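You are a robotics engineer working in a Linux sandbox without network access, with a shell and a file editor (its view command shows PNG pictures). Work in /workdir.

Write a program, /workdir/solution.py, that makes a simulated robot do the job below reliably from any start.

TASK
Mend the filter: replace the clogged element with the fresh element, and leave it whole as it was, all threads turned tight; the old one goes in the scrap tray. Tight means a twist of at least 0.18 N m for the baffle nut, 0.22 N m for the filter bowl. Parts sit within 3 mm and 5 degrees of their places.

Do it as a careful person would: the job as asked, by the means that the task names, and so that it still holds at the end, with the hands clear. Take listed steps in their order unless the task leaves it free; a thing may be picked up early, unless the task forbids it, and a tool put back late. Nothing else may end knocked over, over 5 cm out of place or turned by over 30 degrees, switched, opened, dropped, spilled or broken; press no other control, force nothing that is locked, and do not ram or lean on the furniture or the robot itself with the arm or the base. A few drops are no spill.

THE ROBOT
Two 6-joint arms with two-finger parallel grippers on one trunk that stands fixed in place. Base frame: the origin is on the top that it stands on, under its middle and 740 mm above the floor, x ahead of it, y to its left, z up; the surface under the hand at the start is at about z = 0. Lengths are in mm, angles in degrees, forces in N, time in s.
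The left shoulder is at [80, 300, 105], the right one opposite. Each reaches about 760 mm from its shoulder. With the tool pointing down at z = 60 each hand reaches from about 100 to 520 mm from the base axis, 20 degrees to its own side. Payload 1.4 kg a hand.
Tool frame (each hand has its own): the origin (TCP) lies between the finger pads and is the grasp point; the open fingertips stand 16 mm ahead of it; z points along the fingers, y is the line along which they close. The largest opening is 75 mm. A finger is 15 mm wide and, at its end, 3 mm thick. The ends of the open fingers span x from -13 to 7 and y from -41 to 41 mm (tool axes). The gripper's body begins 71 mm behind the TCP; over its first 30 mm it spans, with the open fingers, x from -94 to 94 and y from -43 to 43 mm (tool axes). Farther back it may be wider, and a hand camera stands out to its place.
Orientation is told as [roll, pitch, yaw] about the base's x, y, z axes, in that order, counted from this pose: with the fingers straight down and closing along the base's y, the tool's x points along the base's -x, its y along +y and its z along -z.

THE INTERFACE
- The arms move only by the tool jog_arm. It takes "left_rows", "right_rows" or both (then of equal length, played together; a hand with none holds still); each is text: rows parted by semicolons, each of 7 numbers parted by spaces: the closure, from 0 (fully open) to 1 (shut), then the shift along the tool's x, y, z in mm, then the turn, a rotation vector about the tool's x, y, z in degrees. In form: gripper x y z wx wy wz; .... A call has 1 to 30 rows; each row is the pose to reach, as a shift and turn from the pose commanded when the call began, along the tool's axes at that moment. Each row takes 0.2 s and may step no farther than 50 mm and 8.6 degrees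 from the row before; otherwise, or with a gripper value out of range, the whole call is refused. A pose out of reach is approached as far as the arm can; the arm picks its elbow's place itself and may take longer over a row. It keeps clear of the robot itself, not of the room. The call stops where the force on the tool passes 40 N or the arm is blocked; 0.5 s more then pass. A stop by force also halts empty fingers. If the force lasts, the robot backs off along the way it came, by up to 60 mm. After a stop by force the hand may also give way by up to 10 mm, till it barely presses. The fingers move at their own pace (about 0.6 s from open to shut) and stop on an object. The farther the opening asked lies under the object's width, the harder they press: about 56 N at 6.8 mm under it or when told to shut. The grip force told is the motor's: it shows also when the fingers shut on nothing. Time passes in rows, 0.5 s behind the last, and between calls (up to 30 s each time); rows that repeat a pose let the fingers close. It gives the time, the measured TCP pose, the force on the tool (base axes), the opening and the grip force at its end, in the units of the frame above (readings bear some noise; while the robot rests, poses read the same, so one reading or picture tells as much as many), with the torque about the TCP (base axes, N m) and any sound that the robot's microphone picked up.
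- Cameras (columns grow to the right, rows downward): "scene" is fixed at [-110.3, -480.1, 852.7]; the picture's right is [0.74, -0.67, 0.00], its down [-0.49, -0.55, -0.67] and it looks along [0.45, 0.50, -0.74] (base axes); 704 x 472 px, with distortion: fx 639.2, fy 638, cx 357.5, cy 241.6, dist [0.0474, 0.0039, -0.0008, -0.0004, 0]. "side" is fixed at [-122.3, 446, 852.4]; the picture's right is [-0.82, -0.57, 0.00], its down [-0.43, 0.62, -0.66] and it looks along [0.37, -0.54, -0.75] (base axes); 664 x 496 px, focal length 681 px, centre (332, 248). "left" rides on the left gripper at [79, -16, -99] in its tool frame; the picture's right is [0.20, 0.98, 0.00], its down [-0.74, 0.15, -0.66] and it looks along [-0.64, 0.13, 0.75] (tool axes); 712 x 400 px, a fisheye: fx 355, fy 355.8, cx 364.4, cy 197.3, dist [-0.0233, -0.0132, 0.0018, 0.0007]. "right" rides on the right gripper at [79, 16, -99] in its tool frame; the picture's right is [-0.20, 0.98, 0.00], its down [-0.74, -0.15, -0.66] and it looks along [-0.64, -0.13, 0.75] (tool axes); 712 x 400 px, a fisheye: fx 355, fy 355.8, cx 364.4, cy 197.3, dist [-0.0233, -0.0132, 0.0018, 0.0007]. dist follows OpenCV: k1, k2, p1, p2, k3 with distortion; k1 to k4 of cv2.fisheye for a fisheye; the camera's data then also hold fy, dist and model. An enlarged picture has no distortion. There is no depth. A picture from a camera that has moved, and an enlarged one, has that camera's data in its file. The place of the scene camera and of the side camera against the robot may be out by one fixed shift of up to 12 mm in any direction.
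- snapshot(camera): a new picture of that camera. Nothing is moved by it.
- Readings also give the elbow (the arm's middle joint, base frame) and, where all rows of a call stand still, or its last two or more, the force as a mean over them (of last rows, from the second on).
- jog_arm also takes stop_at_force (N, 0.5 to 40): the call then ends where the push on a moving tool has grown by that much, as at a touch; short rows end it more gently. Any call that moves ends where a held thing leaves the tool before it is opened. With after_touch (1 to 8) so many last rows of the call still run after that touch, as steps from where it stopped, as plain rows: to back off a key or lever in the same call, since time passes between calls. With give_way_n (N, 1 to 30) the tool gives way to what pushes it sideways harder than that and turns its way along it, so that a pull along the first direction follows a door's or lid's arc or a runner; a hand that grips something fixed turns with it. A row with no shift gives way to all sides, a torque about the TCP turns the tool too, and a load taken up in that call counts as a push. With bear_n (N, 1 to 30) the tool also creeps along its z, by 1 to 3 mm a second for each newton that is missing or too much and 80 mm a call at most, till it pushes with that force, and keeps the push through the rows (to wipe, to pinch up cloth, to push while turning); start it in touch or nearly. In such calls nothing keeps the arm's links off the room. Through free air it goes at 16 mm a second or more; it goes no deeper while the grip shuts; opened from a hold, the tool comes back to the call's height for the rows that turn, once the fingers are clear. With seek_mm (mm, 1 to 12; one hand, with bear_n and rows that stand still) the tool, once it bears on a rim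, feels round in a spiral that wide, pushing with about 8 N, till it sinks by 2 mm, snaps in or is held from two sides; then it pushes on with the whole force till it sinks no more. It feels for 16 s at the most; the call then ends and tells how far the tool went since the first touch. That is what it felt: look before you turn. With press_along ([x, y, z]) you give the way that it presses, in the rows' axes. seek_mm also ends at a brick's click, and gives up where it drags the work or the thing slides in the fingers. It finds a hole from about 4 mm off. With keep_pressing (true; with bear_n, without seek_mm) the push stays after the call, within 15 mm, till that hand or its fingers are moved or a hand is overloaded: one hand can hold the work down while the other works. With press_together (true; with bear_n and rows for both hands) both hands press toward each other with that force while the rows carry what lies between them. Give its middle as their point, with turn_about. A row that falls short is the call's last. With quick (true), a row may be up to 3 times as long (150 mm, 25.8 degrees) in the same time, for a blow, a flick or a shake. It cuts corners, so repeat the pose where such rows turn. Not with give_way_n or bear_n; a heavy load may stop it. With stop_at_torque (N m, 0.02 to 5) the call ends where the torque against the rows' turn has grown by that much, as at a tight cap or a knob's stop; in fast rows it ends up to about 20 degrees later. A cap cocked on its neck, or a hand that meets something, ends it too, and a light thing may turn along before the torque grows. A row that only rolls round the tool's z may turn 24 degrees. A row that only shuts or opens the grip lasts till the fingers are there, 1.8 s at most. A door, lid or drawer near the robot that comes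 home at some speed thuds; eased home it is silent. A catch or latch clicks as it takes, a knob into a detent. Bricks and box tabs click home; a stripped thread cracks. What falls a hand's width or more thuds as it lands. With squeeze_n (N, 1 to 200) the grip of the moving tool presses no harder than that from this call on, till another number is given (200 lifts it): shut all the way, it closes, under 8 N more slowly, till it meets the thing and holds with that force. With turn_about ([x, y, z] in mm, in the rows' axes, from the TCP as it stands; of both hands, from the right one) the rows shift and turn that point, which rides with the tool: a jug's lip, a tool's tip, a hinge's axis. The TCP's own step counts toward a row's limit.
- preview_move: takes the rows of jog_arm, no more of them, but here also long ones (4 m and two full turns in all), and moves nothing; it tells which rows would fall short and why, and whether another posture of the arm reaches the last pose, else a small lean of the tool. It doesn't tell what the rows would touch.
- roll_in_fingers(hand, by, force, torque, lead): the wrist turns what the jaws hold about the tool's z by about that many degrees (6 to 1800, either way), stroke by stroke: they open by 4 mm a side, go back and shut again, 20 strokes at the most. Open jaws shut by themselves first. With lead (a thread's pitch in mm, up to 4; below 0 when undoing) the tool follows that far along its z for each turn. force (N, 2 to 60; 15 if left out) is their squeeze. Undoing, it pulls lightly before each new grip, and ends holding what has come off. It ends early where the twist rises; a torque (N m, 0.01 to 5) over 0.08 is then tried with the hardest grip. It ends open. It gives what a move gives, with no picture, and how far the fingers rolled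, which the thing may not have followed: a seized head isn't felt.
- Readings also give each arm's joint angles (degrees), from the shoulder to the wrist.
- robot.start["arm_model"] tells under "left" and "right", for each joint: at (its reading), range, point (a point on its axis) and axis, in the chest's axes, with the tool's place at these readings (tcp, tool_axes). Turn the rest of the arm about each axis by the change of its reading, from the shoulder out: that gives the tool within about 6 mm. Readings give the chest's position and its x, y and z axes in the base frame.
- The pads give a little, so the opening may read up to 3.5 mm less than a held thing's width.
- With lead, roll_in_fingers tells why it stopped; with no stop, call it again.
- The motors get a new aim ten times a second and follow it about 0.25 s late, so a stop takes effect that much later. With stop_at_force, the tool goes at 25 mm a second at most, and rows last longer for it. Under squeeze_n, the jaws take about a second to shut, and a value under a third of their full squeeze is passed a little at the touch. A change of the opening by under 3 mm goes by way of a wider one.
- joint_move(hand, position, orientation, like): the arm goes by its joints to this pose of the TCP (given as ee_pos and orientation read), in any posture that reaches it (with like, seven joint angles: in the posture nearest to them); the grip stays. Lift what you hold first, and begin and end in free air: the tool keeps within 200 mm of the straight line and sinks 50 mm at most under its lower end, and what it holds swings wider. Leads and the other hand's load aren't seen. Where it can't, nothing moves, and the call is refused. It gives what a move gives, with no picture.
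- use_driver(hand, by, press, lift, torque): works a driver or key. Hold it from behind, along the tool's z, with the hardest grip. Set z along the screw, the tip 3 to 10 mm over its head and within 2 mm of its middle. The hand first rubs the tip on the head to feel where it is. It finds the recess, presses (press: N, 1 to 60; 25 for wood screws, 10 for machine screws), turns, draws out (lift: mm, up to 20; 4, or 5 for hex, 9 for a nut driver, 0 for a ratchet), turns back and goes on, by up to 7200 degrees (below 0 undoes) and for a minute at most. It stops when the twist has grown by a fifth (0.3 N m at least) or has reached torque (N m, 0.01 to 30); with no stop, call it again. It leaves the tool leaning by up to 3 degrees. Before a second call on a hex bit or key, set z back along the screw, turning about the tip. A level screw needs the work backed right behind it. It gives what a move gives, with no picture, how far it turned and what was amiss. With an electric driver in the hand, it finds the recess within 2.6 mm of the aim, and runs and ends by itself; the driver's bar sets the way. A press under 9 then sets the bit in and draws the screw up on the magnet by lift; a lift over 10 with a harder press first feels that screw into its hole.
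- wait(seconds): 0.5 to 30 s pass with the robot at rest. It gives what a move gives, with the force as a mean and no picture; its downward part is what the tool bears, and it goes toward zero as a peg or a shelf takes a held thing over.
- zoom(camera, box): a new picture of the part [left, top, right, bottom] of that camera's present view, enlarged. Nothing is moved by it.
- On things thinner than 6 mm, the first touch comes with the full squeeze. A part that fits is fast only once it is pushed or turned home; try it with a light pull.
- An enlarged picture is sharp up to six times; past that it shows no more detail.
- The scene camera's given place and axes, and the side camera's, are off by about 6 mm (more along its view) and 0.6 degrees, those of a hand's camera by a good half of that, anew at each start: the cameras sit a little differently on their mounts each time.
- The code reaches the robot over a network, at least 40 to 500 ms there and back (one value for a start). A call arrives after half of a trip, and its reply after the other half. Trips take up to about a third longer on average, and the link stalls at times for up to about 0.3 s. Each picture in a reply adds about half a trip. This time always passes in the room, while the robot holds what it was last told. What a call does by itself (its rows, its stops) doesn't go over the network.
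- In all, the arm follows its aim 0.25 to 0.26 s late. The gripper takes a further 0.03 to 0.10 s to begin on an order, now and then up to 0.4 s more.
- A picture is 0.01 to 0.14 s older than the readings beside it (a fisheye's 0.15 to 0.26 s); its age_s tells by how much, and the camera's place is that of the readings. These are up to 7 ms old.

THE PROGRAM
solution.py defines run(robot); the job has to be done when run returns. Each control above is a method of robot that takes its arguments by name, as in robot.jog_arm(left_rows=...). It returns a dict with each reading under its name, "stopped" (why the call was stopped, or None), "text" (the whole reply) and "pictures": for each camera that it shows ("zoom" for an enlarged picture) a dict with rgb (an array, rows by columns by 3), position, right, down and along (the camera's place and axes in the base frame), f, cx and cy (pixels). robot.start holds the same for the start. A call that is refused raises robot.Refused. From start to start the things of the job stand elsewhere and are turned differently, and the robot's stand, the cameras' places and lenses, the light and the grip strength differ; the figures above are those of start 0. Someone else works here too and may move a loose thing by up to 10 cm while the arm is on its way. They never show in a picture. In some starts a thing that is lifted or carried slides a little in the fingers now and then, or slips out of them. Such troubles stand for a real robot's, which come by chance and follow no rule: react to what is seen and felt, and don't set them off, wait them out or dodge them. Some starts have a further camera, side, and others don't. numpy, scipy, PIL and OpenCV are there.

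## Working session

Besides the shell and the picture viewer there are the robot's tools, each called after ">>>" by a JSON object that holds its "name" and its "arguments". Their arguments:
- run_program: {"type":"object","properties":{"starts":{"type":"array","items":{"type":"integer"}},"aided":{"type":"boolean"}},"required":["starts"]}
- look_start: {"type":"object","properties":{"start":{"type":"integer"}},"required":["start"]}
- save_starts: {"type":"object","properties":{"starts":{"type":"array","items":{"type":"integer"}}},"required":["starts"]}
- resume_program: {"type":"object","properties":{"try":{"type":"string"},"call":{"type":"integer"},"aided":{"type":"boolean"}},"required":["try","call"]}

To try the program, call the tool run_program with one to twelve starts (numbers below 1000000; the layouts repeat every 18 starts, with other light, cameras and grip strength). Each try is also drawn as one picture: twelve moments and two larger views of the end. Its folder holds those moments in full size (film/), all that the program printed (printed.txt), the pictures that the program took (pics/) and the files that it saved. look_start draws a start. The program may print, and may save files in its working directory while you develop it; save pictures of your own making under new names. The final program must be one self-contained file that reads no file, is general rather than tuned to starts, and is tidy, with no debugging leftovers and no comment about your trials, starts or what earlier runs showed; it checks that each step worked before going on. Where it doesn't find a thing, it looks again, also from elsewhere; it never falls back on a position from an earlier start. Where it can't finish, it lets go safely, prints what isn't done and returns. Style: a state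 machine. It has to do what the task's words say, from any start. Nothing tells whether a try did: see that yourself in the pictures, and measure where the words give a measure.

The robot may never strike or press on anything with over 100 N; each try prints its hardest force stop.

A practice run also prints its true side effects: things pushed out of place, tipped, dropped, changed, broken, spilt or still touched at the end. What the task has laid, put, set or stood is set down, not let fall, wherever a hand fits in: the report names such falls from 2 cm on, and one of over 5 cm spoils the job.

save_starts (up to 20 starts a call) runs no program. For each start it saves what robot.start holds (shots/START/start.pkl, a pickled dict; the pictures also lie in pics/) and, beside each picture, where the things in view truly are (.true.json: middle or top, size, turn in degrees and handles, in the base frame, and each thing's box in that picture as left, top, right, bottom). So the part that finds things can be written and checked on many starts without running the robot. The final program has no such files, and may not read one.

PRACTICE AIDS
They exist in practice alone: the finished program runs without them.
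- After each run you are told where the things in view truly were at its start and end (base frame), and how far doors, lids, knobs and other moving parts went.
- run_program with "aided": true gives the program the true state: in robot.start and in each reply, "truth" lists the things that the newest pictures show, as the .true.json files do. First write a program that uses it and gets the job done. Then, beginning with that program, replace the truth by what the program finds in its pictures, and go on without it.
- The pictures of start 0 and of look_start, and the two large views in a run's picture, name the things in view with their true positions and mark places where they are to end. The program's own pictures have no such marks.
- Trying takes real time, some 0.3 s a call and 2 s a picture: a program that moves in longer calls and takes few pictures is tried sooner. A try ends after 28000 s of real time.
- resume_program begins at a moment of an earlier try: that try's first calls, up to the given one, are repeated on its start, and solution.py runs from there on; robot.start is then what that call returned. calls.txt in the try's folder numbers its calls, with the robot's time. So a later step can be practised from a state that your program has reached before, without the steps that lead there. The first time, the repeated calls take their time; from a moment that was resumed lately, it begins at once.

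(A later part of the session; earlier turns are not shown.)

View /workdir/runs/025_start17/film.png

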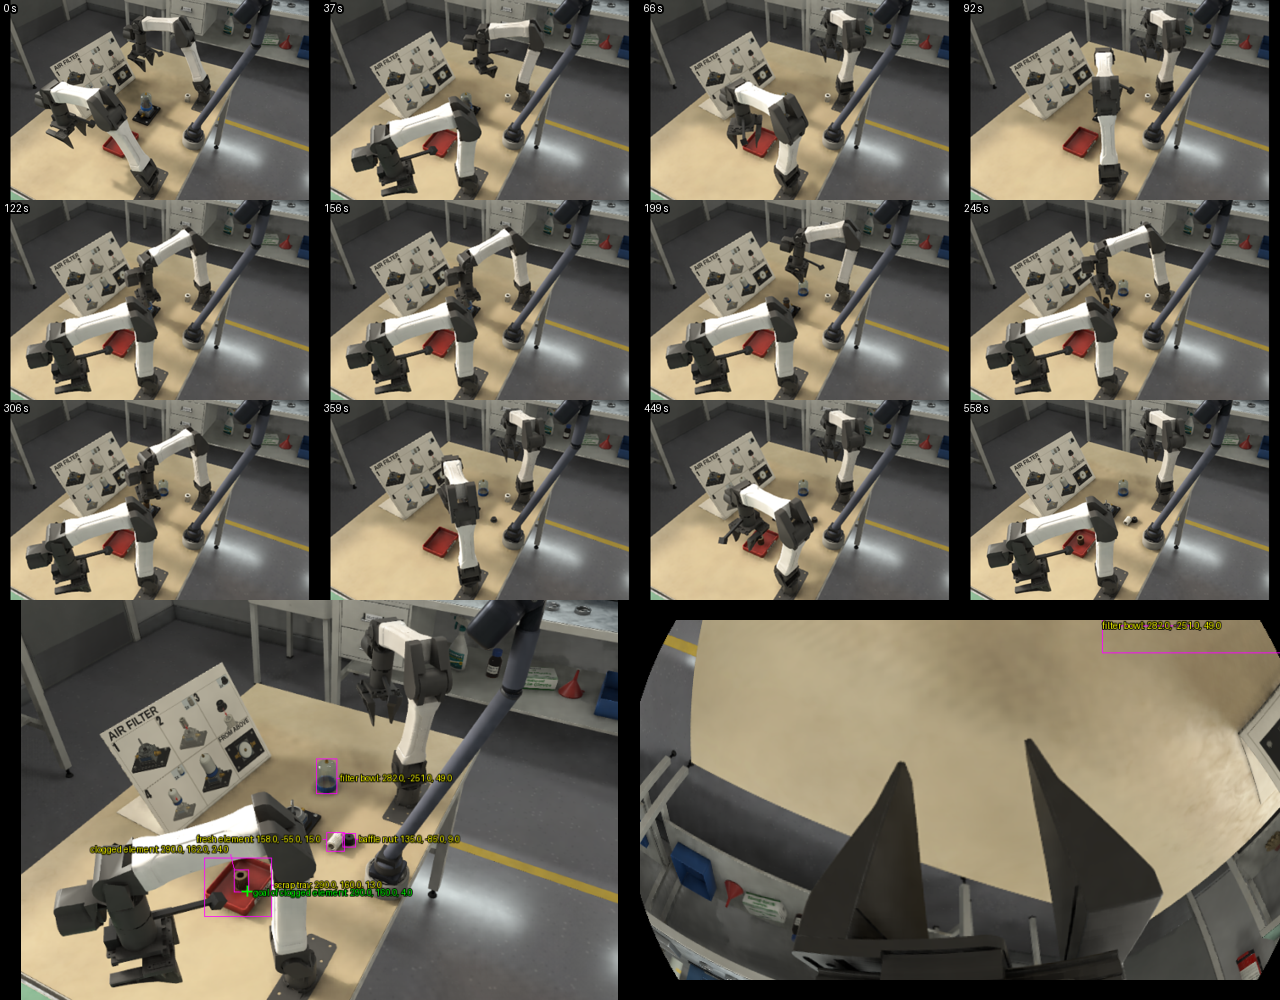

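```bash
cd /workdir; ls; ls dev dev/src; wc -l dev/src/*.py; cat dev/build.sh 2>/dev/null || cat build.sh
```

```text
dev
pics
runs
shots
solution.py
start0
dev:
b1.py
b2.py
b3.py
build.sh
bundle.py
core.py
core_dbg.py
dbg.py
e1.py
e10.py
e11.py
e12.py
e13.py
e14.py
e15.py
e2.py
e3.py
e4.py
e5.py
e6.py
e7.py
e8.py
e9.py
ed.py
fing.py
fit.py
fits5.pkl
geo_views.pkl
kin.py
lg.sh
lib0.py
lib1.py
m0.txt
m1.txt
mk.sh
mock.py
mont.py
o2.txt
off.py
ov.py
rep.py
shape.py
src
t1.py
t10.py
t11.py
t12.py
t13.py
t14.py
t2.py
t20.py
t3.py
t4.py
t5.py
t6.py
t7.py
t8.py
t9.py
trace.py
tru.py
vis.py
x1.py

dev/src:
01_geometry.py
02_vision.py
03_things.py
04_arm.py
05_scene.py
06_job.py
  132 dev/src/01_geometry.py
  218 dev/src/02_vision.py
  173 dev/src/03_things.py
  267 dev/src/04_arm.py
  247 dev/src/05_scene.py
  462 dev/src/06_job.py
 1499 total
#!/bin/bash
# build.sh [tail files...]: core + optional development tails -> solution.py
cd /workdir/dev
cat src/*.py "$@" > ../solution.py; cp ../solution.py core_dbg.py; cat src/*.py > core.py
python3 -c "import ast;ast.parse(open('/workdir/solution.py').read())"
```

```bash
cd /workdir/dev; cat src/01_geometry.py src/02_vision.py src/03_things.py
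```

```text
"""Replace the clogged element of an air filter with the fresh one.

Bowl and baffle nut are unscrewed and set aside, the clogged element goes in the scrap tray,
the fresh one onto the stem, and nut and bowl are screwed back on to a measured torque.
The joint readings are too coarse for this, so each hand learns its own errors from pictures
of the filter. Lengths are in mm, angles in degrees, and poses are 4 x 4 matrices.
"""
from collections import Counter, namedtuple
from dataclasses import dataclass
from enum import Enum
from itertools import product

import cv2
import numpy as np
from scipy.ndimage import map_coordinates, maximum_filter
from scipy.spatial.transform import Rotation

X, Y, Z = np.eye(3)
FINGERS_DOWN = np.diag([-1.0, 1.0, -1.0])
FULL_OPENING = 75.0
FINGERTIP = 16.0
PAD = 10.0  # how far ahead of the TCP the pads bear


class Setback(Exception):
    """A step did not work; it may work when tried again."""


# ---------------------------------------------------------------- geometry

def unit(v):
    return v / np.maximum(np.linalg.norm(v, axis=-1, keepdims=True), 1e-9)


def heading(degrees):
    """Level unit vectors that point the given ways."""
    a = np.radians(degrees)
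    return np.stack([np.cos(a), np.sin(a), np.zeros_like(a)], -1)


def bearing(v):
    return np.degrees(np.arctan2(v[..., 1], v[..., 0]))


def wrapped(degrees):
    return (degrees + 180) % 360 - 180


def rotation(turn):
    """Rotation matrices from rotation vectors."""
    turn = np.asarray(turn, float)
    return Rotation.from_rotvec(np.radians(turn).reshape(-1, 3)).as_matrix().reshape(turn.shape + (3,))


def turn_of(matrix):
    """Rotation vectors of rotation matrices or poses."""
    turn = Rotation.from_matrix(matrix[..., :3, :3].reshape(-1, 3, 3)).as_rotvec()
    return np.degrees(turn).reshape(matrix.shape[:-2] + (3,))


def pose(position=(0, 0, 0), axes=np.eye(3)):
    position = np.asarray(position, float)
    out = np.zeros(np.broadcast_shapes(position.shape[:-1], axes.shape[:-2]) + (4, 4))
    out[..., :3, :3], out[..., :3, 3], out[..., 3, 3] = axes, position, 1
    return out


def upright(position, yaw=0.0):
    return pose(position, rotation(np.multiply.outer(yaw, Z)))


def tool_pose(position, yaw, tilt=0.0):
    """The tool with its camera looking toward yaw and its fingers leaning that way by tilt."""
    return upright(position, yaw) @ pose(axes=rotation(-tilt * Y) @ FINGERS_DOWN)


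def yaw_of(tool):
    return bearing(tool[..., :3, 1]) - 90


def raised(frame, height):
    return pose(np.multiply.outer(height, Z)) @ frame


def apply(frame, points):
    """Points given in a frame (or in each of many), told in the frame's parent."""
    return np.asarray(points, float) @ frame[..., :3, :3].swapaxes(-1, -2) + frame[..., None, :3, 3]


def displacement(change, pivot):
    """The rigid motion that shifts a pivot by change[:3] and turns about it by change[3:]."""
    change = np.asarray(change, float)
    return pose(pivot + change[..., :3], rotation(change[..., 3:])) @ pose(-np.asarray(pivot, float))


def difference(to, start):
    """Shift and turn, in the parent's axes, from one pose to another."""
    return np.concatenate([to[..., :3, 3] - start[..., :3, 3], turn_of(to @ np.linalg.inv(start))], -1)


def slant(frame):
    """The angle between a frame's z axis and the vertical."""
    return np.degrees(np.arccos(np.clip(frame[2, 2], -1, 1)))


def grid(*axes):
    return np.array(list(product(*axes)), float)


def span(reach, step):
    return np.arange(-round(reach / step), round(reach / step) + 1) * step


def cylinder(radius, low, high):
    """The signed distance function of an upright cylinder."""
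    def distance(p):
        return outside(np.hypot(p[..., 0], p[..., 1]) - radius, np.maximum(low - p[..., 2], p[..., 2] - high))
    return distance


def block(half_x, half_y, low, high):
    """The signed distance function of an upright block."""
    def distance(p):
        return outside(outside(np.abs(p[..., 0]) - half_x, np.abs(p[..., 1]) - half_y),
                       np.maximum(low - p[..., 2], p[..., 2] - high))
    return distance


def outside(a, b):
    return np.hypot(np.maximum(a, 0), np.maximum(b, 0)) + np.minimum(np.maximum(a, b), 0)


# ---------------------------------------------------------------- pictures

DARK, BRIGHT, PALE, WHITE, BLUE, BRASS, GOLD, RED, EITHER = range(9)
TABLE_COLOUR = np.array([180.0, 160.0, 126.0])
AREA_STEP = 3.0
WORK_AREA = np.stack(np.meshgrid(np.arange(-20, 560, AREA_STEP), span(480, AREA_STEP), 0.0), -1)[:, :, 0]

Fit = namedtuple("Fit", "frame change spread quality count")


def camera_frame(picture):
    axes = np.array([picture["right"], picture["down"], picture["along"]], float).T
    return pose(picture["position"], Rotation.from_matrix(axes).as_matrix())


def colour_gain(picture):
    """The gains that give the table, the commonest warm surface in view, its usual colour."""
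    pixels = cv2.blur(picture["rgb"], (5, 5))[::4, ::4].reshape(-1, 3).astype(float)
    pixels = pixels[(pixels.min(1) > 45) & (pixels.max(1) < 250)]
    tint = np.log(pixels[:, [0, 2]] / pixels[:, [1]]) - np.log(TABLE_COLOUR[[0, 2]] / TABLE_COLOUR[1])
    centre = np.zeros(2)
    for width in (0.12, 0.08, 0.05, 0.05):
        weight = np.exp(-0.5 * ((tint - centre) ** 2).sum(1) / width ** 2) + 1e-12
        centre = weight @ tint / weight.sum()
    return TABLE_COLOUR / (weight @ pixels / weight.sum())


class View:
    """A picture with the place and lens of its camera, split into one layer for each kind of surface."""

    def __init__(self, picture, frame, gain):
        self.frame = frame
        self.size = np.array(picture["rgb"].shape[1::-1])
        self.focal = np.array([picture["f"], picture.get("fy", picture["f"])], float)
        self.centre = np.array([picture["cx"], picture["cy"]], float)
        self.fisheye = picture.get("model") == "fisheye"
        self.distortion = np.array(picture.get("dist", np.zeros(5)), float)
        rgb = cv2.GaussianBlur((picture["rgb"] * gain).astype(np.float32), (0, 0), 0.8)
        red, green, blue = rgb.transpose(2, 0, 1)
        level = rgb.mean(2)
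        light = np.sqrt(level / 255)
        warmth = (red - blue) / (level + 25)
        self.stains = {"white": np.clip((0.33 - warmth) / 0.15, 0, 1) * np.clip((light - 0.45) / 0.1, 0, 1),
                       "black": np.clip((0.6 - light) / 0.12, 0, 1),
                       "brown": np.clip((0.68 - light) / 0.12, 0, 1) * np.clip((warmth - 0.15) / 0.15, 0, 1),
                       "blue": np.clip((-warmth - 0.1) / 0.2, 0, 1),
                       "red": np.clip(((red - green) / (level + 25) - 0.35) / 0.2, 0, 1)}
        self.layers = np.stack([-light, np.sqrt(blue / 255), -np.clip(warmth, 0.05, 0.4),
                                0.3 * np.clip((0.35 - warmth) / 0.3, 0, 1) * np.clip((light - 0.3) / 0.35, 0, 1),
                                0.6 * np.clip(-warmth, -0.2, 0.55), np.clip(red - blue, 10, 60) / 150,
                                0.5 * np.clip(warmth, 0.33, 0.75),
                                0.4 * np.clip((red - green) / (level + 25), 0.25, 0.9), light])

    @property
    def eye(self):
        return self.frame[:3, 3]

    def project(self, points):
        local = (points - self.eye) @ self.frame[:3, :3]
        k = self.distortion
        if self.fisheye:
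            off_axis = np.maximum(np.hypot(local[..., 0], local[..., 1]), 1e-9)
            angle = np.arctan2(off_axis, local[..., 2])
            bent = np.where(angle < 1.3, angle * np.polyval([*k[::-1], 1], angle ** 2), angle)
            flat = local[..., :2] * (bent / off_axis)[..., None]
        else:
            flat = local[..., :2] / np.maximum(local[..., 2:], 1e-3)
            squared = np.minimum((flat ** 2).sum(-1, keepdims=True), 1.0)
            flat = flat * (1 + squared * (k[0] + squared * k[1]))
        return flat * self.focal + self.centre

    def on_level(self, pixels, height):
        """Where the rays through pixels meet a level plane."""
        lens = np.array([[self.focal[0], 0, self.centre[0]], [0, self.focal[1], self.centre[1]], [0, 0, 1]])
        undistort = cv2.fisheye.undistortPoints if self.fisheye else cv2.undistortPoints
        flat = undistort(np.asarray(pixels, float).reshape(-1, 1, 2), lens, self.distortion)[:, 0]
        rays = np.c_[flat, np.ones(len(flat))] @ self.frame[:3, :3].T
        return self.eye + rays * (height - self.eye[2]) / np.minimum(rays[:, 2:], -1e-3)

    def shows(self, pixels):
        inside = ((pixels > 3) & (pixels < self.size - 4)).all(-1)
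        return inside & (np.linalg.norm(pixels - self.centre, axis=-1) < 335) if self.fisheye else inside

    def pixels_per_mm(self, point):
        return self.focal[0] / np.linalg.norm(point - self.eye)

    def blobs(self, colour, height, radius):
        """Places on the table over which a patch of a colour and size seems to lie, the clearest first."""
        spots = WORK_AREA + height * Z
        pixels = self.project(spots).astype(np.float32)
        plan = cv2.remap(self.stains[colour], pixels, None, cv2.INTER_LINEAR) * self.shows(pixels)
        blur = 0.7 * radius / AREA_STEP
        clearness = cv2.GaussianBlur(plan, (0, 0), blur) - cv2.GaussianBlur(plan, (0, 0), 2 * blur)
        peaks = (clearness == maximum_filter(clearness, int(2 * blur) + 1)) & (clearness > 0.08)
        return WORK_AREA[peaks][np.argsort(-clearness[peaks])]


# An edge sample is a row of ten numbers: its point, its direction, the way out of the surface
# that it bounds, and the layer in which that surface is brighter than what lies outside it.
# In the layer EITHER, either side may be the brighter one.

def edge_samples(points, along, outward, layer):
    shape = np.shape(points)
    return np.c_[points, np.broadcast_to(along, shape), np.broadcast_to(outward, shape), np.full(shape[0], layer)]


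def line(start, end, outward, layer, step=3.0):
    start, end = np.array(start, float), np.array(end, float)
    count = max(2, int(np.linalg.norm(end - start) / step))
    return edge_samples(start + np.outer(np.arange(count) + 0.5, end - start) / count, unit(end - start), outward, layer)


def circle(radius, height, layer, facing=0.0):
    count = max(12, int(2.5 * radius))
    outward = heading(np.arange(count) * 360 / count)
    return edge_samples(radius * outward + height * Z, np.cross(Z, outward), outward + facing * Z, layer)


def flanks(radius, low, high, layer, eye):
    """The two straight sides of a cylinder as seen from a point."""
    aside = np.degrees(np.arccos(min(radius / max(np.hypot(*eye[:2]), 1e-6), 1)))
    return np.concatenate([line(radius * out + low * Z, radius * out + high * Z, out, layer, 2.5)
                           for out in heading(bearing(eye) + np.array([aside, -aside]))])


def end_rim(radius, height, facing, layer, eye):
    """The half of a cylinder's end that belongs to its outline as seen from a point."""
    rim = circle(radius, height, layer, facing)
    near = ((eye - rim[:, :3])[:, :2] * rim[:, :2]).sum(1) > 0
    return rim[near != ((eye[2] - height) * facing > 0)]


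def moved_edges(frame, edges):
    axes = frame[:3, :3].T
    return np.c_[apply(frame, edges[:, :3]), edges[:, 3:6] @ axes, edges[:, 6:9] @ axes, edges[:, 9]]


def unhidden(edges, eye, distance):
    """The edge samples that no solid, given by its signed distance function, hides from the eye."""
    toward = unit(eye - edges[:, :3])[:, None]
    rays = np.concatenate([edges[:, None, :3] + toward * np.r_[3:40:2.0, 40:160:4.0][:, None],
                           eye - toward * np.arange(50, 130, 4.0)[:, None]], 1)
    ahead = ((rays - edges[:, None, :3]) * toward).sum(-1) > 2
    return edges[((distance(rays) > -0.7) | ~ahead).all(1)]


def edges_in_picture(view, edges, motion=np.eye(4)):
    """The pixels of edge samples, and the outward normals there, after each of some motions."""
    pixels, along, outward = (view.project(apply(motion, edges[:, :3] + 0.2 * way))
                              for way in (0, edges[:, 3:6], edges[:, 6:9]))
    normals = unit(along - pixels)[..., ::-1] * [1, -1]
    return pixels, normals * np.sign((normals * (outward - pixels)).sum(-1, keepdims=True))


def contrasts(view, edges, motions, step):
    """The mean contrast that edge samples meet after each of some motions, which lie a step apart."""
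    blur = max(1.0, 0.6 * step * view.pixels_per_mm(edges[:, :3].mean(0)))
    used, layer = np.unique(edges[:, 9].astype(int), return_inverse=True)
    layers = np.stack([cv2.GaussianBlur(view.layers[i], (0, 0), blur) for i in used])
    pixels, normals = edges_in_picture(view, edges, motions)
    sides = [np.clip(np.rint(pixels + way * 1.3 * blur * normals), 0, view.size - 1).astype(int) for way in (-1, 1)]
    inner, outer = (layers[layer, side[..., 1], side[..., 0]] for side in sides)
    drop = np.where(edges[:, 9] == EITHER, np.abs(inner - outer) - 0.02, inner - outer)
    return (np.clip(drop, -0.1, 0.1) * view.shows(pixels)).mean(1)


def nearest_steps(view, layer, pixels, normals, reach):
    """How far along each normal the picture steps down, and by how much."""
    offsets = np.arange(-np.ceil(reach) - 1.5, np.ceil(reach) + 1.6, 0.5)
    profile = 0
    for aside in (-1, 0, 1):
        spots = (pixels + aside * normals[:, ::-1] * [-1, 1])[:, None] + normals[:, None] * offsets[:, None]
        where = [np.broadcast_to(layer[:, None], spots.shape[:2]), spots[..., 1], spots[..., 0]]
        profile = profile + map_coordinates(view.layers, where, order=1, mode="nearest") / 3
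    drop, offsets = profile[:, :-4] - profile[:, 4:], offsets[2:-2]
    drop[layer == EITHER] = np.abs(drop[layer == EITHER])
    peak = np.clip((drop * np.exp(-0.5 * (offsets / (1.2 * reach)) ** 2)).argmax(1), 1, len(offsets) - 2)
    before, at, after = (drop[np.arange(len(drop)), peak + i] for i in (-1, 0, 1))
    between = np.clip(0.5 * (before - after) / np.minimum(before - 2 * at + after, -1e-6), -1, 1)
    return offsets[peak] + 0.5 * between, at


def fit_edges(view, edges_at, frame, spread, pivot, guess=np.zeros(6), reaches=(4.0, 2.5, 1.6, 1.0, 0.8)):
    """Displace a thing until its edges lie on those of the picture, sought ever nearer to them.

    edges_at(frame) gives the edges to be seen of the thing in a pose; spread is the covariance
    that its displacement about the pivot is thought to have. The result's quality is the share
    of the edge samples that were met.
    """
    change, belief = np.array(guess, float), np.linalg.inv(spread)
    nudges = np.r_[np.zeros((1, 6)), 0.01 * np.eye(6)]
    for reach_mm in reaches:
        motion = displacement(change, pivot)
        edges = edges_at(motion @ frame)
        edges = edges[view.shows(view.project(edges[:, :3]))]
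        if len(edges) < 10:
            return Fit(frame, change, spread, 0.0, 0)
        scale = view.pixels_per_mm(edges[:, :3].mean(0))
        reach = max(2.0, reach_mm * scale)
        pixels, normals = edges_in_picture(view, edges)
        offsets, strength = nearest_steps(view, edges[:, 9].astype(int), pixels, normals, reach)
        targets = pixels + normals * offsets[:, None]
        points = apply(np.linalg.inv(motion), edges[:, :3])
        tolerance, noise = max(0.8, reach / 2.2), np.hypot(1.5, 0.5 * scale)
        for _ in range(4):
            misses = ((view.project(apply(displacement(change + nudges, pivot), points)) - targets) * normals).sum(-1)
            slopes = (misses[1:] - misses[0]).T / 0.01
            weights = np.clip(strength / 0.05, 0, 1) / (1 + (misses[0] / tolerance) ** 2) ** 2 / noise ** 2
            information = slopes.T @ (slopes * weights[:, None]) + belief
            change = change - np.linalg.solve(information, slopes.T @ (weights * misses[0]) + belief @ change)
    met = (np.abs(misses[0]) < max(1.0, 0.55 * scale)) & (strength > 0.02 * min(1.0, 3 / scale))
    return Fit(displacement(change, pivot) @ frame, change, np.linalg.inv(information), met.mean(), int(met.sum()))


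def spread_of(*deviations):
    return np.diag(np.square(deviations))


# ---------------------------------------------------------------- things
# Each thing is described in a frame at the middle of its foot, z up.

Blob = namedtuple("Blob", "colour height radius")
Thread = namedtuple("Thread", "pitch length torque")


@dataclass(eq=False)
class Thing:
    """Something on the table: its solids, how it looks, and its pose if that is known."""
    name: str
    solids: list
    edges: object = None     # gives the edge samples that an eye at some point would see
    blob: Blob = None        # the patch of colour by which it is first spotted
    yaws: tuple = (0.0,)     # the turns in which it looks different
    frame: np.ndarray = None

    def own_distance(self, points):
        return np.minimum.reduce([solid(points) for solid in self.solids])

    def distance(self, points):
        return self.own_distance((points - self.frame[:3, 3]) @ self.frame[:3, :3])


@dataclass(eq=False)
class Part(Thing):
    """A round part of the filter that the hands take up."""
    radius: float = 0.0
    height: float = 0.0
    grip: float = 0.0        # the TCP's height over its foot when it is gripped
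    width: float = 0.0       # the opening read when it is gripped
    squeeze: float = 0.0
    seat: float = 0.0        # its foot's height when it is home on the filter
    clear: float = 0.0       # its foot's height when it is lifted clear of the filter
    thread: Thread = None
    mounted: bool = False
    backed_off: float = 0.0  # how far it is turned back from its seat

    @property
    def opening(self):
        return min(self.width + 26, FULL_OPENING)

    @property
    def lift(self):
        """How far over its grip the open fingers are well clear of it."""
        return max(self.height - self.grip + FINGERTIP, 45)

    @property
    def level(self):
        """Its foot's height on the filter."""
        if not self.thread:
            return self.seat
        return self.seat + np.clip(self.backed_off / 360 * self.thread.pitch, 0, self.thread.length)

    def hold(self, tilt):
        """The tool's pose in its frame when fingers that lean by tilt grip it."""
        return tool_pose((self.grip - PAD) * Z, 0.0, tilt) @ pose(-PAD * Z)

    def skin(self):
        """Points all over it."""
        rim = self.radius * heading(np.arange(0, 360, 30.0))
        return np.concatenate([rim + level * Z for level in np.linspace(0, self.height, 4)] + [[0 * Z]])


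def filter_edges(eye):
    """The base plate, its four bolt heads and the two brass ports."""
    edges = []
    for out, along, half, length in ((X, Y, 43.0, 67), (-X, Y, 43.0, 67), (Y, X, 68.1, 42), (-Y, X, 68.1, 42)):
        ahead, up = unit(np.array([eye @ out - half, eye[2] - 5]))
        if not 0.03 < ahead < 0.5:  # seen at a grazing angle, the edge melts into its shadow
            middle = out * (half + 1.5 * up) + Z * ((1.5 if ahead > 0.03 else 8.5) - 1.5 * ahead)
            edges.append(line(middle - length * along, middle + length * along, out, DARK, 3.9))
    corners = 5.5 * heading(np.arange(7) * 60.0)
    for bolt in grid([-33, 33], [-58, 58], [14.5]):
        edges += [line(bolt + a, bolt + b, a + b, BRIGHT) for a, b in zip(corners, corners[1:])]
    along_y = pose(28.3 * Z, rotation(-90 * X))
    for low in (-51, 39):
        edges.append(moved_edges(along_y, flanks(5.8, low, low + 12, BRASS, apply(np.linalg.inv(along_y), [eye])[0])))
    return np.concatenate(edges)


def ring_edges(eye):
    """The blue ring at the foot of the bowl."""
    return np.concatenate([end_rim(28.8, 0.2, -1, BLUE, eye), flanks(29.0, 1, 17, BLUE, eye)])


def whole_filter_edges(eye):
    return np.concatenate([filter_edges(eye), moved_edges(pose(50 * Z), ring_edges(eye))])


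def bowl_edges(eye):
    """The ring, which shows all round through the dome, and the brass drain on top."""
    bore = end_rim(24.5, 16.1, -1, BLUE, eye) * [1, 1, 1, 1, 1, 1, -1, -1, -1, 1]
    drain = end_rim(4.5, 85, -1, GOLD, eye)
    return np.concatenate([ring_edges(eye), end_rim(28.9, 17.2, 1, BLUE, eye), bore, drain, drain])


def nut_edges(eye):
    outline = np.concatenate([end_rim(17, 0.5, -1, DARK, eye), end_rim(17, 3.5, 1, DARK, eye),
                              flanks(12.3, 5, 17, DARK, eye), end_rim(12.3, 18, 1, DARK, eye)])
    # Black does not show against black: keep only what stands against the background.
    behind = outline[:, None, :3] + unit(outline[:, :3] - eye)[:, None] * np.arange(2, 40.0)[:, None]
    return np.concatenate([outline[(cylinder(17, 0, 4)(behind) > -0.5).all(1)], circle(3.1, 18, EITHER)])


def element_edges(eye, layer):
    """The outline of a filter element, and the end that faces the eye with its hole."""
    edges = [flanks(14.6, 3, 37, layer, eye)]
    for height, facing in ((0, -1), (40, 1)):
        if (eye[2] - height) * facing > 0.3 * np.hypot(*eye[:2]):
            edges += [circle(14.8, height, EITHER), circle(8.3, height, EITHER)]
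        else:
            edges.append(end_rim(15, height, facing, layer, eye))
    return np.concatenate(edges)


def tray_edges(eye):
    edges = []
    for out, along, half, length in ((X, Y, 55, 58), (-X, Y, 55, 58), (Y, X, 70, 43), (-Y, X, 70, 43)):
        middle = out * half + Z * (2 if eye @ out > half else 24)
        edges.append(line(middle - length * along, middle + length * along, out, RED, 5.0))
    return np.concatenate(edges)


BOARD_FOOT, BOARD_TOP = np.array([-96.0, 0, 0]), np.array([48.0, 0, 263])


def board_distance(points):
    """The leaflet's board leans back over its base; the space under it counts as solid."""
    facing = unit(np.cross(BOARD_TOP - BOARD_FOOT, Y))
    return np.maximum((points - BOARD_FOOT) @ facing, block(97, 210, -50, 265)(points))


def leaflet_edges(eye=None):
    """The board's outline: paler than the table and, higher up, brighter than the room."""
    up, middle = BOARD_TOP - BOARD_FOOT, (BOARD_FOOT + BOARD_TOP) / 2
    edges = [line(BOARD_FOOT - 210 * Y, BOARD_FOOT + 210 * Y, -X, PALE, 18),
             line(BOARD_TOP - 210 * Y, BOARD_TOP + 210 * Y, up, BRIGHT, 25)]
    for side in (-210 * Y, 210 * Y):
        edges += [line(BOARD_FOOT + side, middle + side, side, PALE, 30), line(middle + side, BOARD_TOP + side, side, BRIGHT, 30)]
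    edges = np.concatenate(edges)
    edges[:, 6:9] = unit(edges[:, 6:9])
    return edges


def make_filter():
    solids = [block(45, 70, 0, 10), block(36, 30, 0, 24), block(28, 28, 0, 44), block(6, 53, 22, 34),
              block(10, 36, 18, 38), cylinder(29.5, 44, 50), cylinder(24, 50, 60), cylinder(3, 50, 100)]
    return Thing("filter", solids, filter_edges, Blob("blue", 62, 28), tuple(np.arange(-90, 90, 6.0)))


def make_tray():
    solids = [block(55, 70, 0, 4), lambda p: np.maximum(block(55, 70, 0, 25)(p), -block(49, 64, -50, 99)(p))]
    return Thing("scrap tray", solids, tray_edges, Blob("red", 12, 50), tuple(np.arange(-90, 90, 6.0)))


def make_bowl():
    return Part("filter bowl", [cylinder(29, 0, 18), cylinder(28, 0, 80), cylinder(6, 0, 97)], bowl_edges,
                Blob("blue", 12, 28), radius=29, height=97, grip=39, width=55, squeeze=30, seat=50, clear=116,
                thread=Thread(pitch=2.0, length=6.0, torque=0.38), mounted=True)


def make_nut():
    return Part("baffle nut", [cylinder(17, 0, 4), cylinder(12.3, 0, 18)], nut_edges, Blob("black", 8, 16),
                radius=17, height=18, grip=22.5, width=24.4, squeeze=25, seat=90, clear=108,
                thread=Thread(pitch=1.0, length=6.0, torque=0.34), mounted=True)


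def make_element(name, colour, layer, mounted):
    return Part(name, [cylinder(14.6, 0, 40)], lambda eye: element_edges(eye, layer), Blob(colour, 22, 16),
                radius=15, height=40, grip=32, width=29, squeeze=18, seat=50, clear=108, mounted=mounted)
```

```bash
cd /workdir/dev; cat src/04_arm.py
```

```text
# ---------------------------------------------------------------- arms

class Chain:
    """The kinematics of one arm as its joint readings tell them."""

    def __init__(self, model, chest):
        self.moving = [i for i, axis in enumerate(model["axis"]) if any(axis)]
        self.home = np.array(model["at"], float)[self.moving]
        self.limits = np.array(model["range"], float)[self.moving]
        self.points = apply(chest, model["point"])[self.moving]
        self.axes = unit(np.array(model["axis"], float)[self.moving]) @ chest[:3, :3].T
        self.tool = chest @ pose(model["tcp"], Rotation.from_matrix(np.array(model["tool_axes"]).T).as_matrix())
        self.base = self.points[0] * [1, 1, 0]

    def forward(self, angles):
        """For rows of joint angles: the tool poses, the joints' places and the tool's Jacobians."""
        link = np.eye(4)
        points, axes = [], []
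        for point, axis, angle in zip(self.points, self.axes, (angles - self.home).T):
            link = link @ pose(point, rotation(np.outer(angle, axis))) @ pose(-point)
            points.append(link[:, :3, :3] @ point + link[:, :3, 3])
            axes.append(link[:, :3, :3] @ axis)
        tools, points, axes = link @ self.tool, np.stack(points, 1), np.stack(axes, 1)
        shifts = np.radians(np.cross(axes, tools[:, None, :3, 3] - points))
        return tools, points, np.concatenate([shifts, axes], 2).swapaxes(1, 2)

    def inverse(self, tools):
        """Joint angles for tool poses, and which of the poses they do reach."""
        angles = np.tile(self.home, (len(tools), 1))
        swing = bearing(tools[:, :3, 3] - self.base)
        angles[:, 0] = swing * np.sign(self.axes[0, 2])
        angles[:, -1] = wrapped(yaw_of(tools) - swing) * np.sign(self.axes[-1, 2])
        for _ in range(14):
            now, _, jacobian = self.forward(angles)
            error = difference(tools, now)
            if np.abs(error).max() < 0.01:
                break
            transposed = jacobian.swapaxes(1, 2)
            step = np.linalg.solve(transposed @ jacobian + 1e-3 * np.eye(6), transposed @ error[..., None])[..., 0]
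            angles += step / np.maximum(1, np.abs(step).max(1, keepdims=True) / 25)
        return angles, np.abs(error).max(1) < 0.5


ERROR_SPREAD = spread_of(*[2.5] * 6, 15, 15, 6, *[0.7] * 3, *[0.2] * 3)
PLAY = slice(9, 15)


def finger_thickness(z):
    return 3 + 0.29 * (14 - z)


def finger_back(z):
    return -5 - 0.85 * (FINGERTIP - z)


def finger_distance(points, opening):
    """Roughly the signed distance of points, in tool axes, from the two wedge-shaped fingers."""
    x, y, z = points[..., 0], np.abs(points[..., 1]) - opening / 2, points[..., 2]
    return np.maximum.reduce([x - 7, z - FINGERTIP, 0.76 * (finger_back(z) - x), -y, y - finger_thickness(z)])


def finger_edges(opening):
    edges = []
    for side in (1, -1):
        def at(x, out, z):
            return [x, side * (opening / 2 + out), z]
        edges += [line(at(-7.6, 0.1, 13), at(-35.7, 1.2, -20), Z - X, DARK, 1.5),
                  line(at(7, 3.1, 13), at(7, 7.2, -10), side * Y, DARK, 1.0),
                  line(at(7, 9.4, -16), at(7, 17.7, -36), side * Y, DARK, 1.5),
                  line(at(6.5, 0.5, 16), at(6.5, 1.7, 16), Z, DARK, 0.3),
                  line(at(5, 0, 15.4), at(-3, 0, 15.4), Z, DARK, 1.0)]
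    return np.concatenate(edges)


def hand_points(opening):
    """Points, in tool axes, all over the fingers, the gripper's body and its camera."""
    points = [(x, side * (opening / 2 + out), z)
              for z in (16, 6, -6, -20, -36, -54, -71) for side in (1, -1) for out in (0, finger_thickness(z))
              for x in np.linspace(7, finger_back(z), 2 + int((16 - z) / 25))]
    return np.r_[points, grid(np.linspace(-94, 6, 6), span(43, 21.5), [-71]),
                 grid([30, 52, 74, 96], span(43, 21.5), [-76]), grid([-96, 102], span(43, 43), [-100, -130])]


class Hand:
    """One arm with its gripper and camera, moved in true poses.

    Its errors are an offset for each joint, a shift of its base, and some play that changes as
    it moves. They are kept in a Kalman filter, which is fed with pictures of the air filter.
    """

    def __init__(self, robot, side):
        start = robot.start
        self.robot, self.side = robot, side
        self.chain = Chain(start["arm_model"][side], pose(start["chest position"], np.array(start["chest axes"]).T))
        self.errors, self.spread = np.zeros(15), ERROR_SPREAD.copy()
        self.angles = self.chain.home
        self.closure = 0.0
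        self.load = None   # the part in the fingers
        self.hold = None   # the tool's pose in that part's frame
        self.read(start)
        self.mount = np.linalg.inv(self.reading) @ camera_frame(start["pictures"][side])
        self.gain = colour_gain(start["pictures"][side])
        self.lens = View(start["pictures"][side], np.eye(4), self.gain)
        inward = -np.sign(self.chain.base[1])
        self.rest = tool_pose(self.chain.base + 200 * heading(-45 * inward) + 145 * Z, -45 * inward)
        self.lookouts = [tool_pose(self.chain.base + 200 * heading(5 * inward) + 145 * Z, yaw * inward)
                         for yaw in (100, 60, 15)]

    def read(self, reply):
        axes = Rotation.from_euler("xyz", reply[self.side + "_orientation"], degrees=True).as_matrix()
        self.reading = pose(reply[self.side + "_ee_pos"], axes @ FINGERS_DOWN)
        self.opening = reply[self.side + "_gripper_width"]
        self.twist = reply[self.side + "_moment"][2]
        angles = self.chain.inverse(self.reading[None])[0][0]
        kept = np.exp(-np.linalg.norm(angles - self.angles) / 40)
        self.errors[PLAY] *= kept
        self.spread[PLAY] *= kept
        self.spread[:, PLAY] *= kept
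        self.spread[PLAY, PLAY] += (1 - kept ** 2) * ERROR_SPREAD[PLAY, PLAY]
        self.angles = angles
        self.locate()

    def locate(self):
        tools, _, jacobians = self.chain.forward(self.angles[None] + self.errors[:6])
        self.tool = pose(tools[0, :3, 3] + self.errors[6:9] + self.errors[9:12],
                         rotation(self.errors[12:]) @ tools[0, :3, :3])
        self.sensitivity = np.c_[jacobians[0], np.eye(6)[:, :3], np.eye(6)]
        if self.load:
            self.load.frame = self.tool @ np.linalg.inv(self.hold)

    def tool_spread(self):
        return self.sensitivity @ self.spread @ self.sensitivity.T

    def learn(self, fit):
        """Take in a fit in which a fixed thing seemed displaced about the TCP: in truth the tool is."""
        before = self.tool_spread()
        gain = self.spread @ self.sensitivity.T @ np.linalg.inv(before)
        seen = np.linalg.inv(displacement(fit.change, self.tool[:3, 3])) @ self.tool
        self.spread -= gain @ (before - fit.spread) @ gain.T
        for _ in range(2):
            self.errors += gain @ difference(seen, self.tool)
            self.locate()

    def find_fingers(self, views):
        """Tell from the fingers' outline in some views where the camera really sits on the hand."""
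        edges, fits = finger_edges(self.opening), []
        for view in views:
            tool = view.frame @ np.linalg.inv(self.mount)
            shifts = grid(span(11, 0.7), span(11, 0.7), [0]) @ view.frame[:3, :3].T
            shift = shifts[contrasts(view, moved_edges(tool, edges), pose(shifts), 0.7).argmax()]
            fit = fit_edges(view, lambda frame: moved_edges(frame, edges), tool, spread_of(4, 4, 4, 0.35, 0.35, 0.35),
                            view.eye, np.r_[shift, 0, 0, 0])
            if fit.quality > 0.45:
                fits.append(difference(np.linalg.inv(fit.frame) @ view.frame, self.mount))
        if fits:
            self.mount = displacement(np.median(fits, 0), self.mount[:3, 3]) @ self.mount
        return bool(fits)

    def take(self, part, frame):
        """Note that the fingers hold a part that has this pose."""
        hold = np.linalg.inv(frame) @ self.tool
        self.load, self.hold = part, upright(0 * Z, -yaw_of(hold)) @ hold
        self.locate()

    def finger_distance(self, points):
        return finger_distance((points - self.tool[:3, 3]) @ self.tool[:3, :3], self.opening)

    def solve(self, tools):
        """The joint readings at which the tool truly has these poses, and which of them it can reach."""
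        plain = pose(tools[:, :3, 3] - self.errors[6:9] - self.errors[9:12],
                     rotation(-self.errors[12:]) @ tools[:, :3, :3])
        angles, reached = self.chain.inverse(plain)
        angles = angles - self.errors[:6]
        margin = np.minimum(angles - self.chain.limits[:, 0], self.chain.limits[:, 1] - angles)
        return angles, reached & (margin > [5, 5, 20, 2.5, 5, 5]).all(1)

    def joints_at(self, tools):
        angles, reached = self.solve(tools)
        return self.chain.forward(angles + self.errors[:6])[1] + self.errors[6:9], reached

    def azimuth(self, point):
        return bearing(point - self.chain.base)

    def yaw_at(self, tools):
        """The yaw of tool poses, counted on from the way that the arm points."""
        swing = self.azimuth(tools[..., :3, 3])
        return swing + wrapped(yaw_of(tools) - swing)

    @property
    def yaw(self):
        return self.yaw_at(self.tool)

    def within_reach(self, tool):
        """The same pose, leaning away from the shoulder no more than the wrist's range calls for."""
        pivot = (tool @ np.linalg.inv(self.hold) if self.load else tool)[:3, 3]
        turns = np.outer(np.arange(0, 40, 1.5), np.cross(heading(self.azimuth(pivot)), Z))
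        leaning = displacement(np.c_[0 * turns, turns], pivot) @ tool
        reached = self.solve(leaning)[1] & self.solve(raised(leaning, 5))[1]
        return leaning[reached.argmax()]

    def between(self, start, goal, step):
        """Poses along the straight way between two, near enough to each other for one row each."""
        ends = np.array([start, goal])
        yaws = self.yaw_at(ends)
        leans = turn_of(rotation(np.outer(-yaws, Z)) @ ends[:, :3, :3] @ FINGERS_DOWN)
        turn = np.hypot(yaws[1] - yaws[0], np.linalg.norm(leans[1] - leans[0]))
        count = int(np.ceil(max(np.linalg.norm(goal[:3, 3] - start[:3, 3]) / step, turn / 7.7, 1e-3)))
        share = (np.arange(count)[:, None] + 1) / count
        axes = rotation((yaws[0] + share * (yaws[1] - yaws[0])) * Z) @ rotation(leans[0] + share * (leans[1] - leans[0]))
        return pose(start[:3, 3] + share * (goal[:3, 3] - start[:3, 3]), axes @ FINGERS_DOWN)

    def follow(self, tools, hold=1, **options):
        """Move through true poses, one in each row; gives why the arm stopped, or None."""
        readings = self.chain.forward(self.solve(tools)[0])[0]
        for first in range(0, len(readings), 23):
            steps = np.linalg.inv(self.reading) @ readings[first:first + 23]
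            rows = np.c_[steps[:, :3, 3], turn_of(steps)]
            stopped = self.jog(np.r_[rows, np.tile(rows[-1], (hold, 1))], **options)
            if stopped:
                return stopped
        return None

    def jog(self, rows, **options):
        text = "; ".join(" ".join(f"{value:.3f}" for value in (self.closure, *row)) for row in rows)
        reply = self.robot.jog_arm(**{self.side + "_rows": text}, **options)
        self.read(reply)
        return reply["stopped"]

    def go(self, goal, step=20.0, **options):
        """Move straight to a true pose."""
        return self.follow(self.between(self.tool, goal, step), **options)

    def settle(self, goal, tolerance):
        """Make up for the joints' friction, which leaves the tool short of its goal."""
        for _ in range(2):
            miss = difference(goal, self.tool)
            if np.linalg.norm(miss[:3]) > tolerance or np.linalg.norm(miss[3:5]) > tolerance:
                self.go(goal)

    def bear(self, force):
        """The options for a move in which the tool keeps pushing straight down."""
        return {"bear_n": force, "press_along": [round(float(v), 3) for v in -self.tool[2, :3]]}

    def open(self, width):
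        self.closure, self.load = 1 - min(width / FULL_OPENING, 1), None
        self.jog(np.zeros((1, 6)))

    def close(self, squeeze):
        self.closure = 1.0
        self.jog(np.zeros((1, 6)), squeeze_n=squeeze)

    def snapshot(self):
        picture = self.robot.snapshot(camera=self.side)["pictures"][self.side]
        return View(picture, self.tool @ self.mount, self.gain)

    def zoom(self, points):
        """An enlarged view of some points, or the whole view where they lie outside it."""
        pixels = self.lens.project(apply(np.linalg.inv(self.tool @ self.mount), points))
        low, high = pixels.min(0) - 8, pixels.max(0) + 8
        excess = np.maximum(high - low - 440, 0) / 2
        low, high = np.maximum(low + excess, 0), np.minimum(high - excess, self.lens.size)
        if (high - low).min() < 20:
            return self.snapshot()
        picture = self.robot.zoom(camera=self.side, box=[int(v) for v in (*low, *high)])["pictures"]["zoom"]
        return View(picture, self.tool @ self.mount, self.gain)
```

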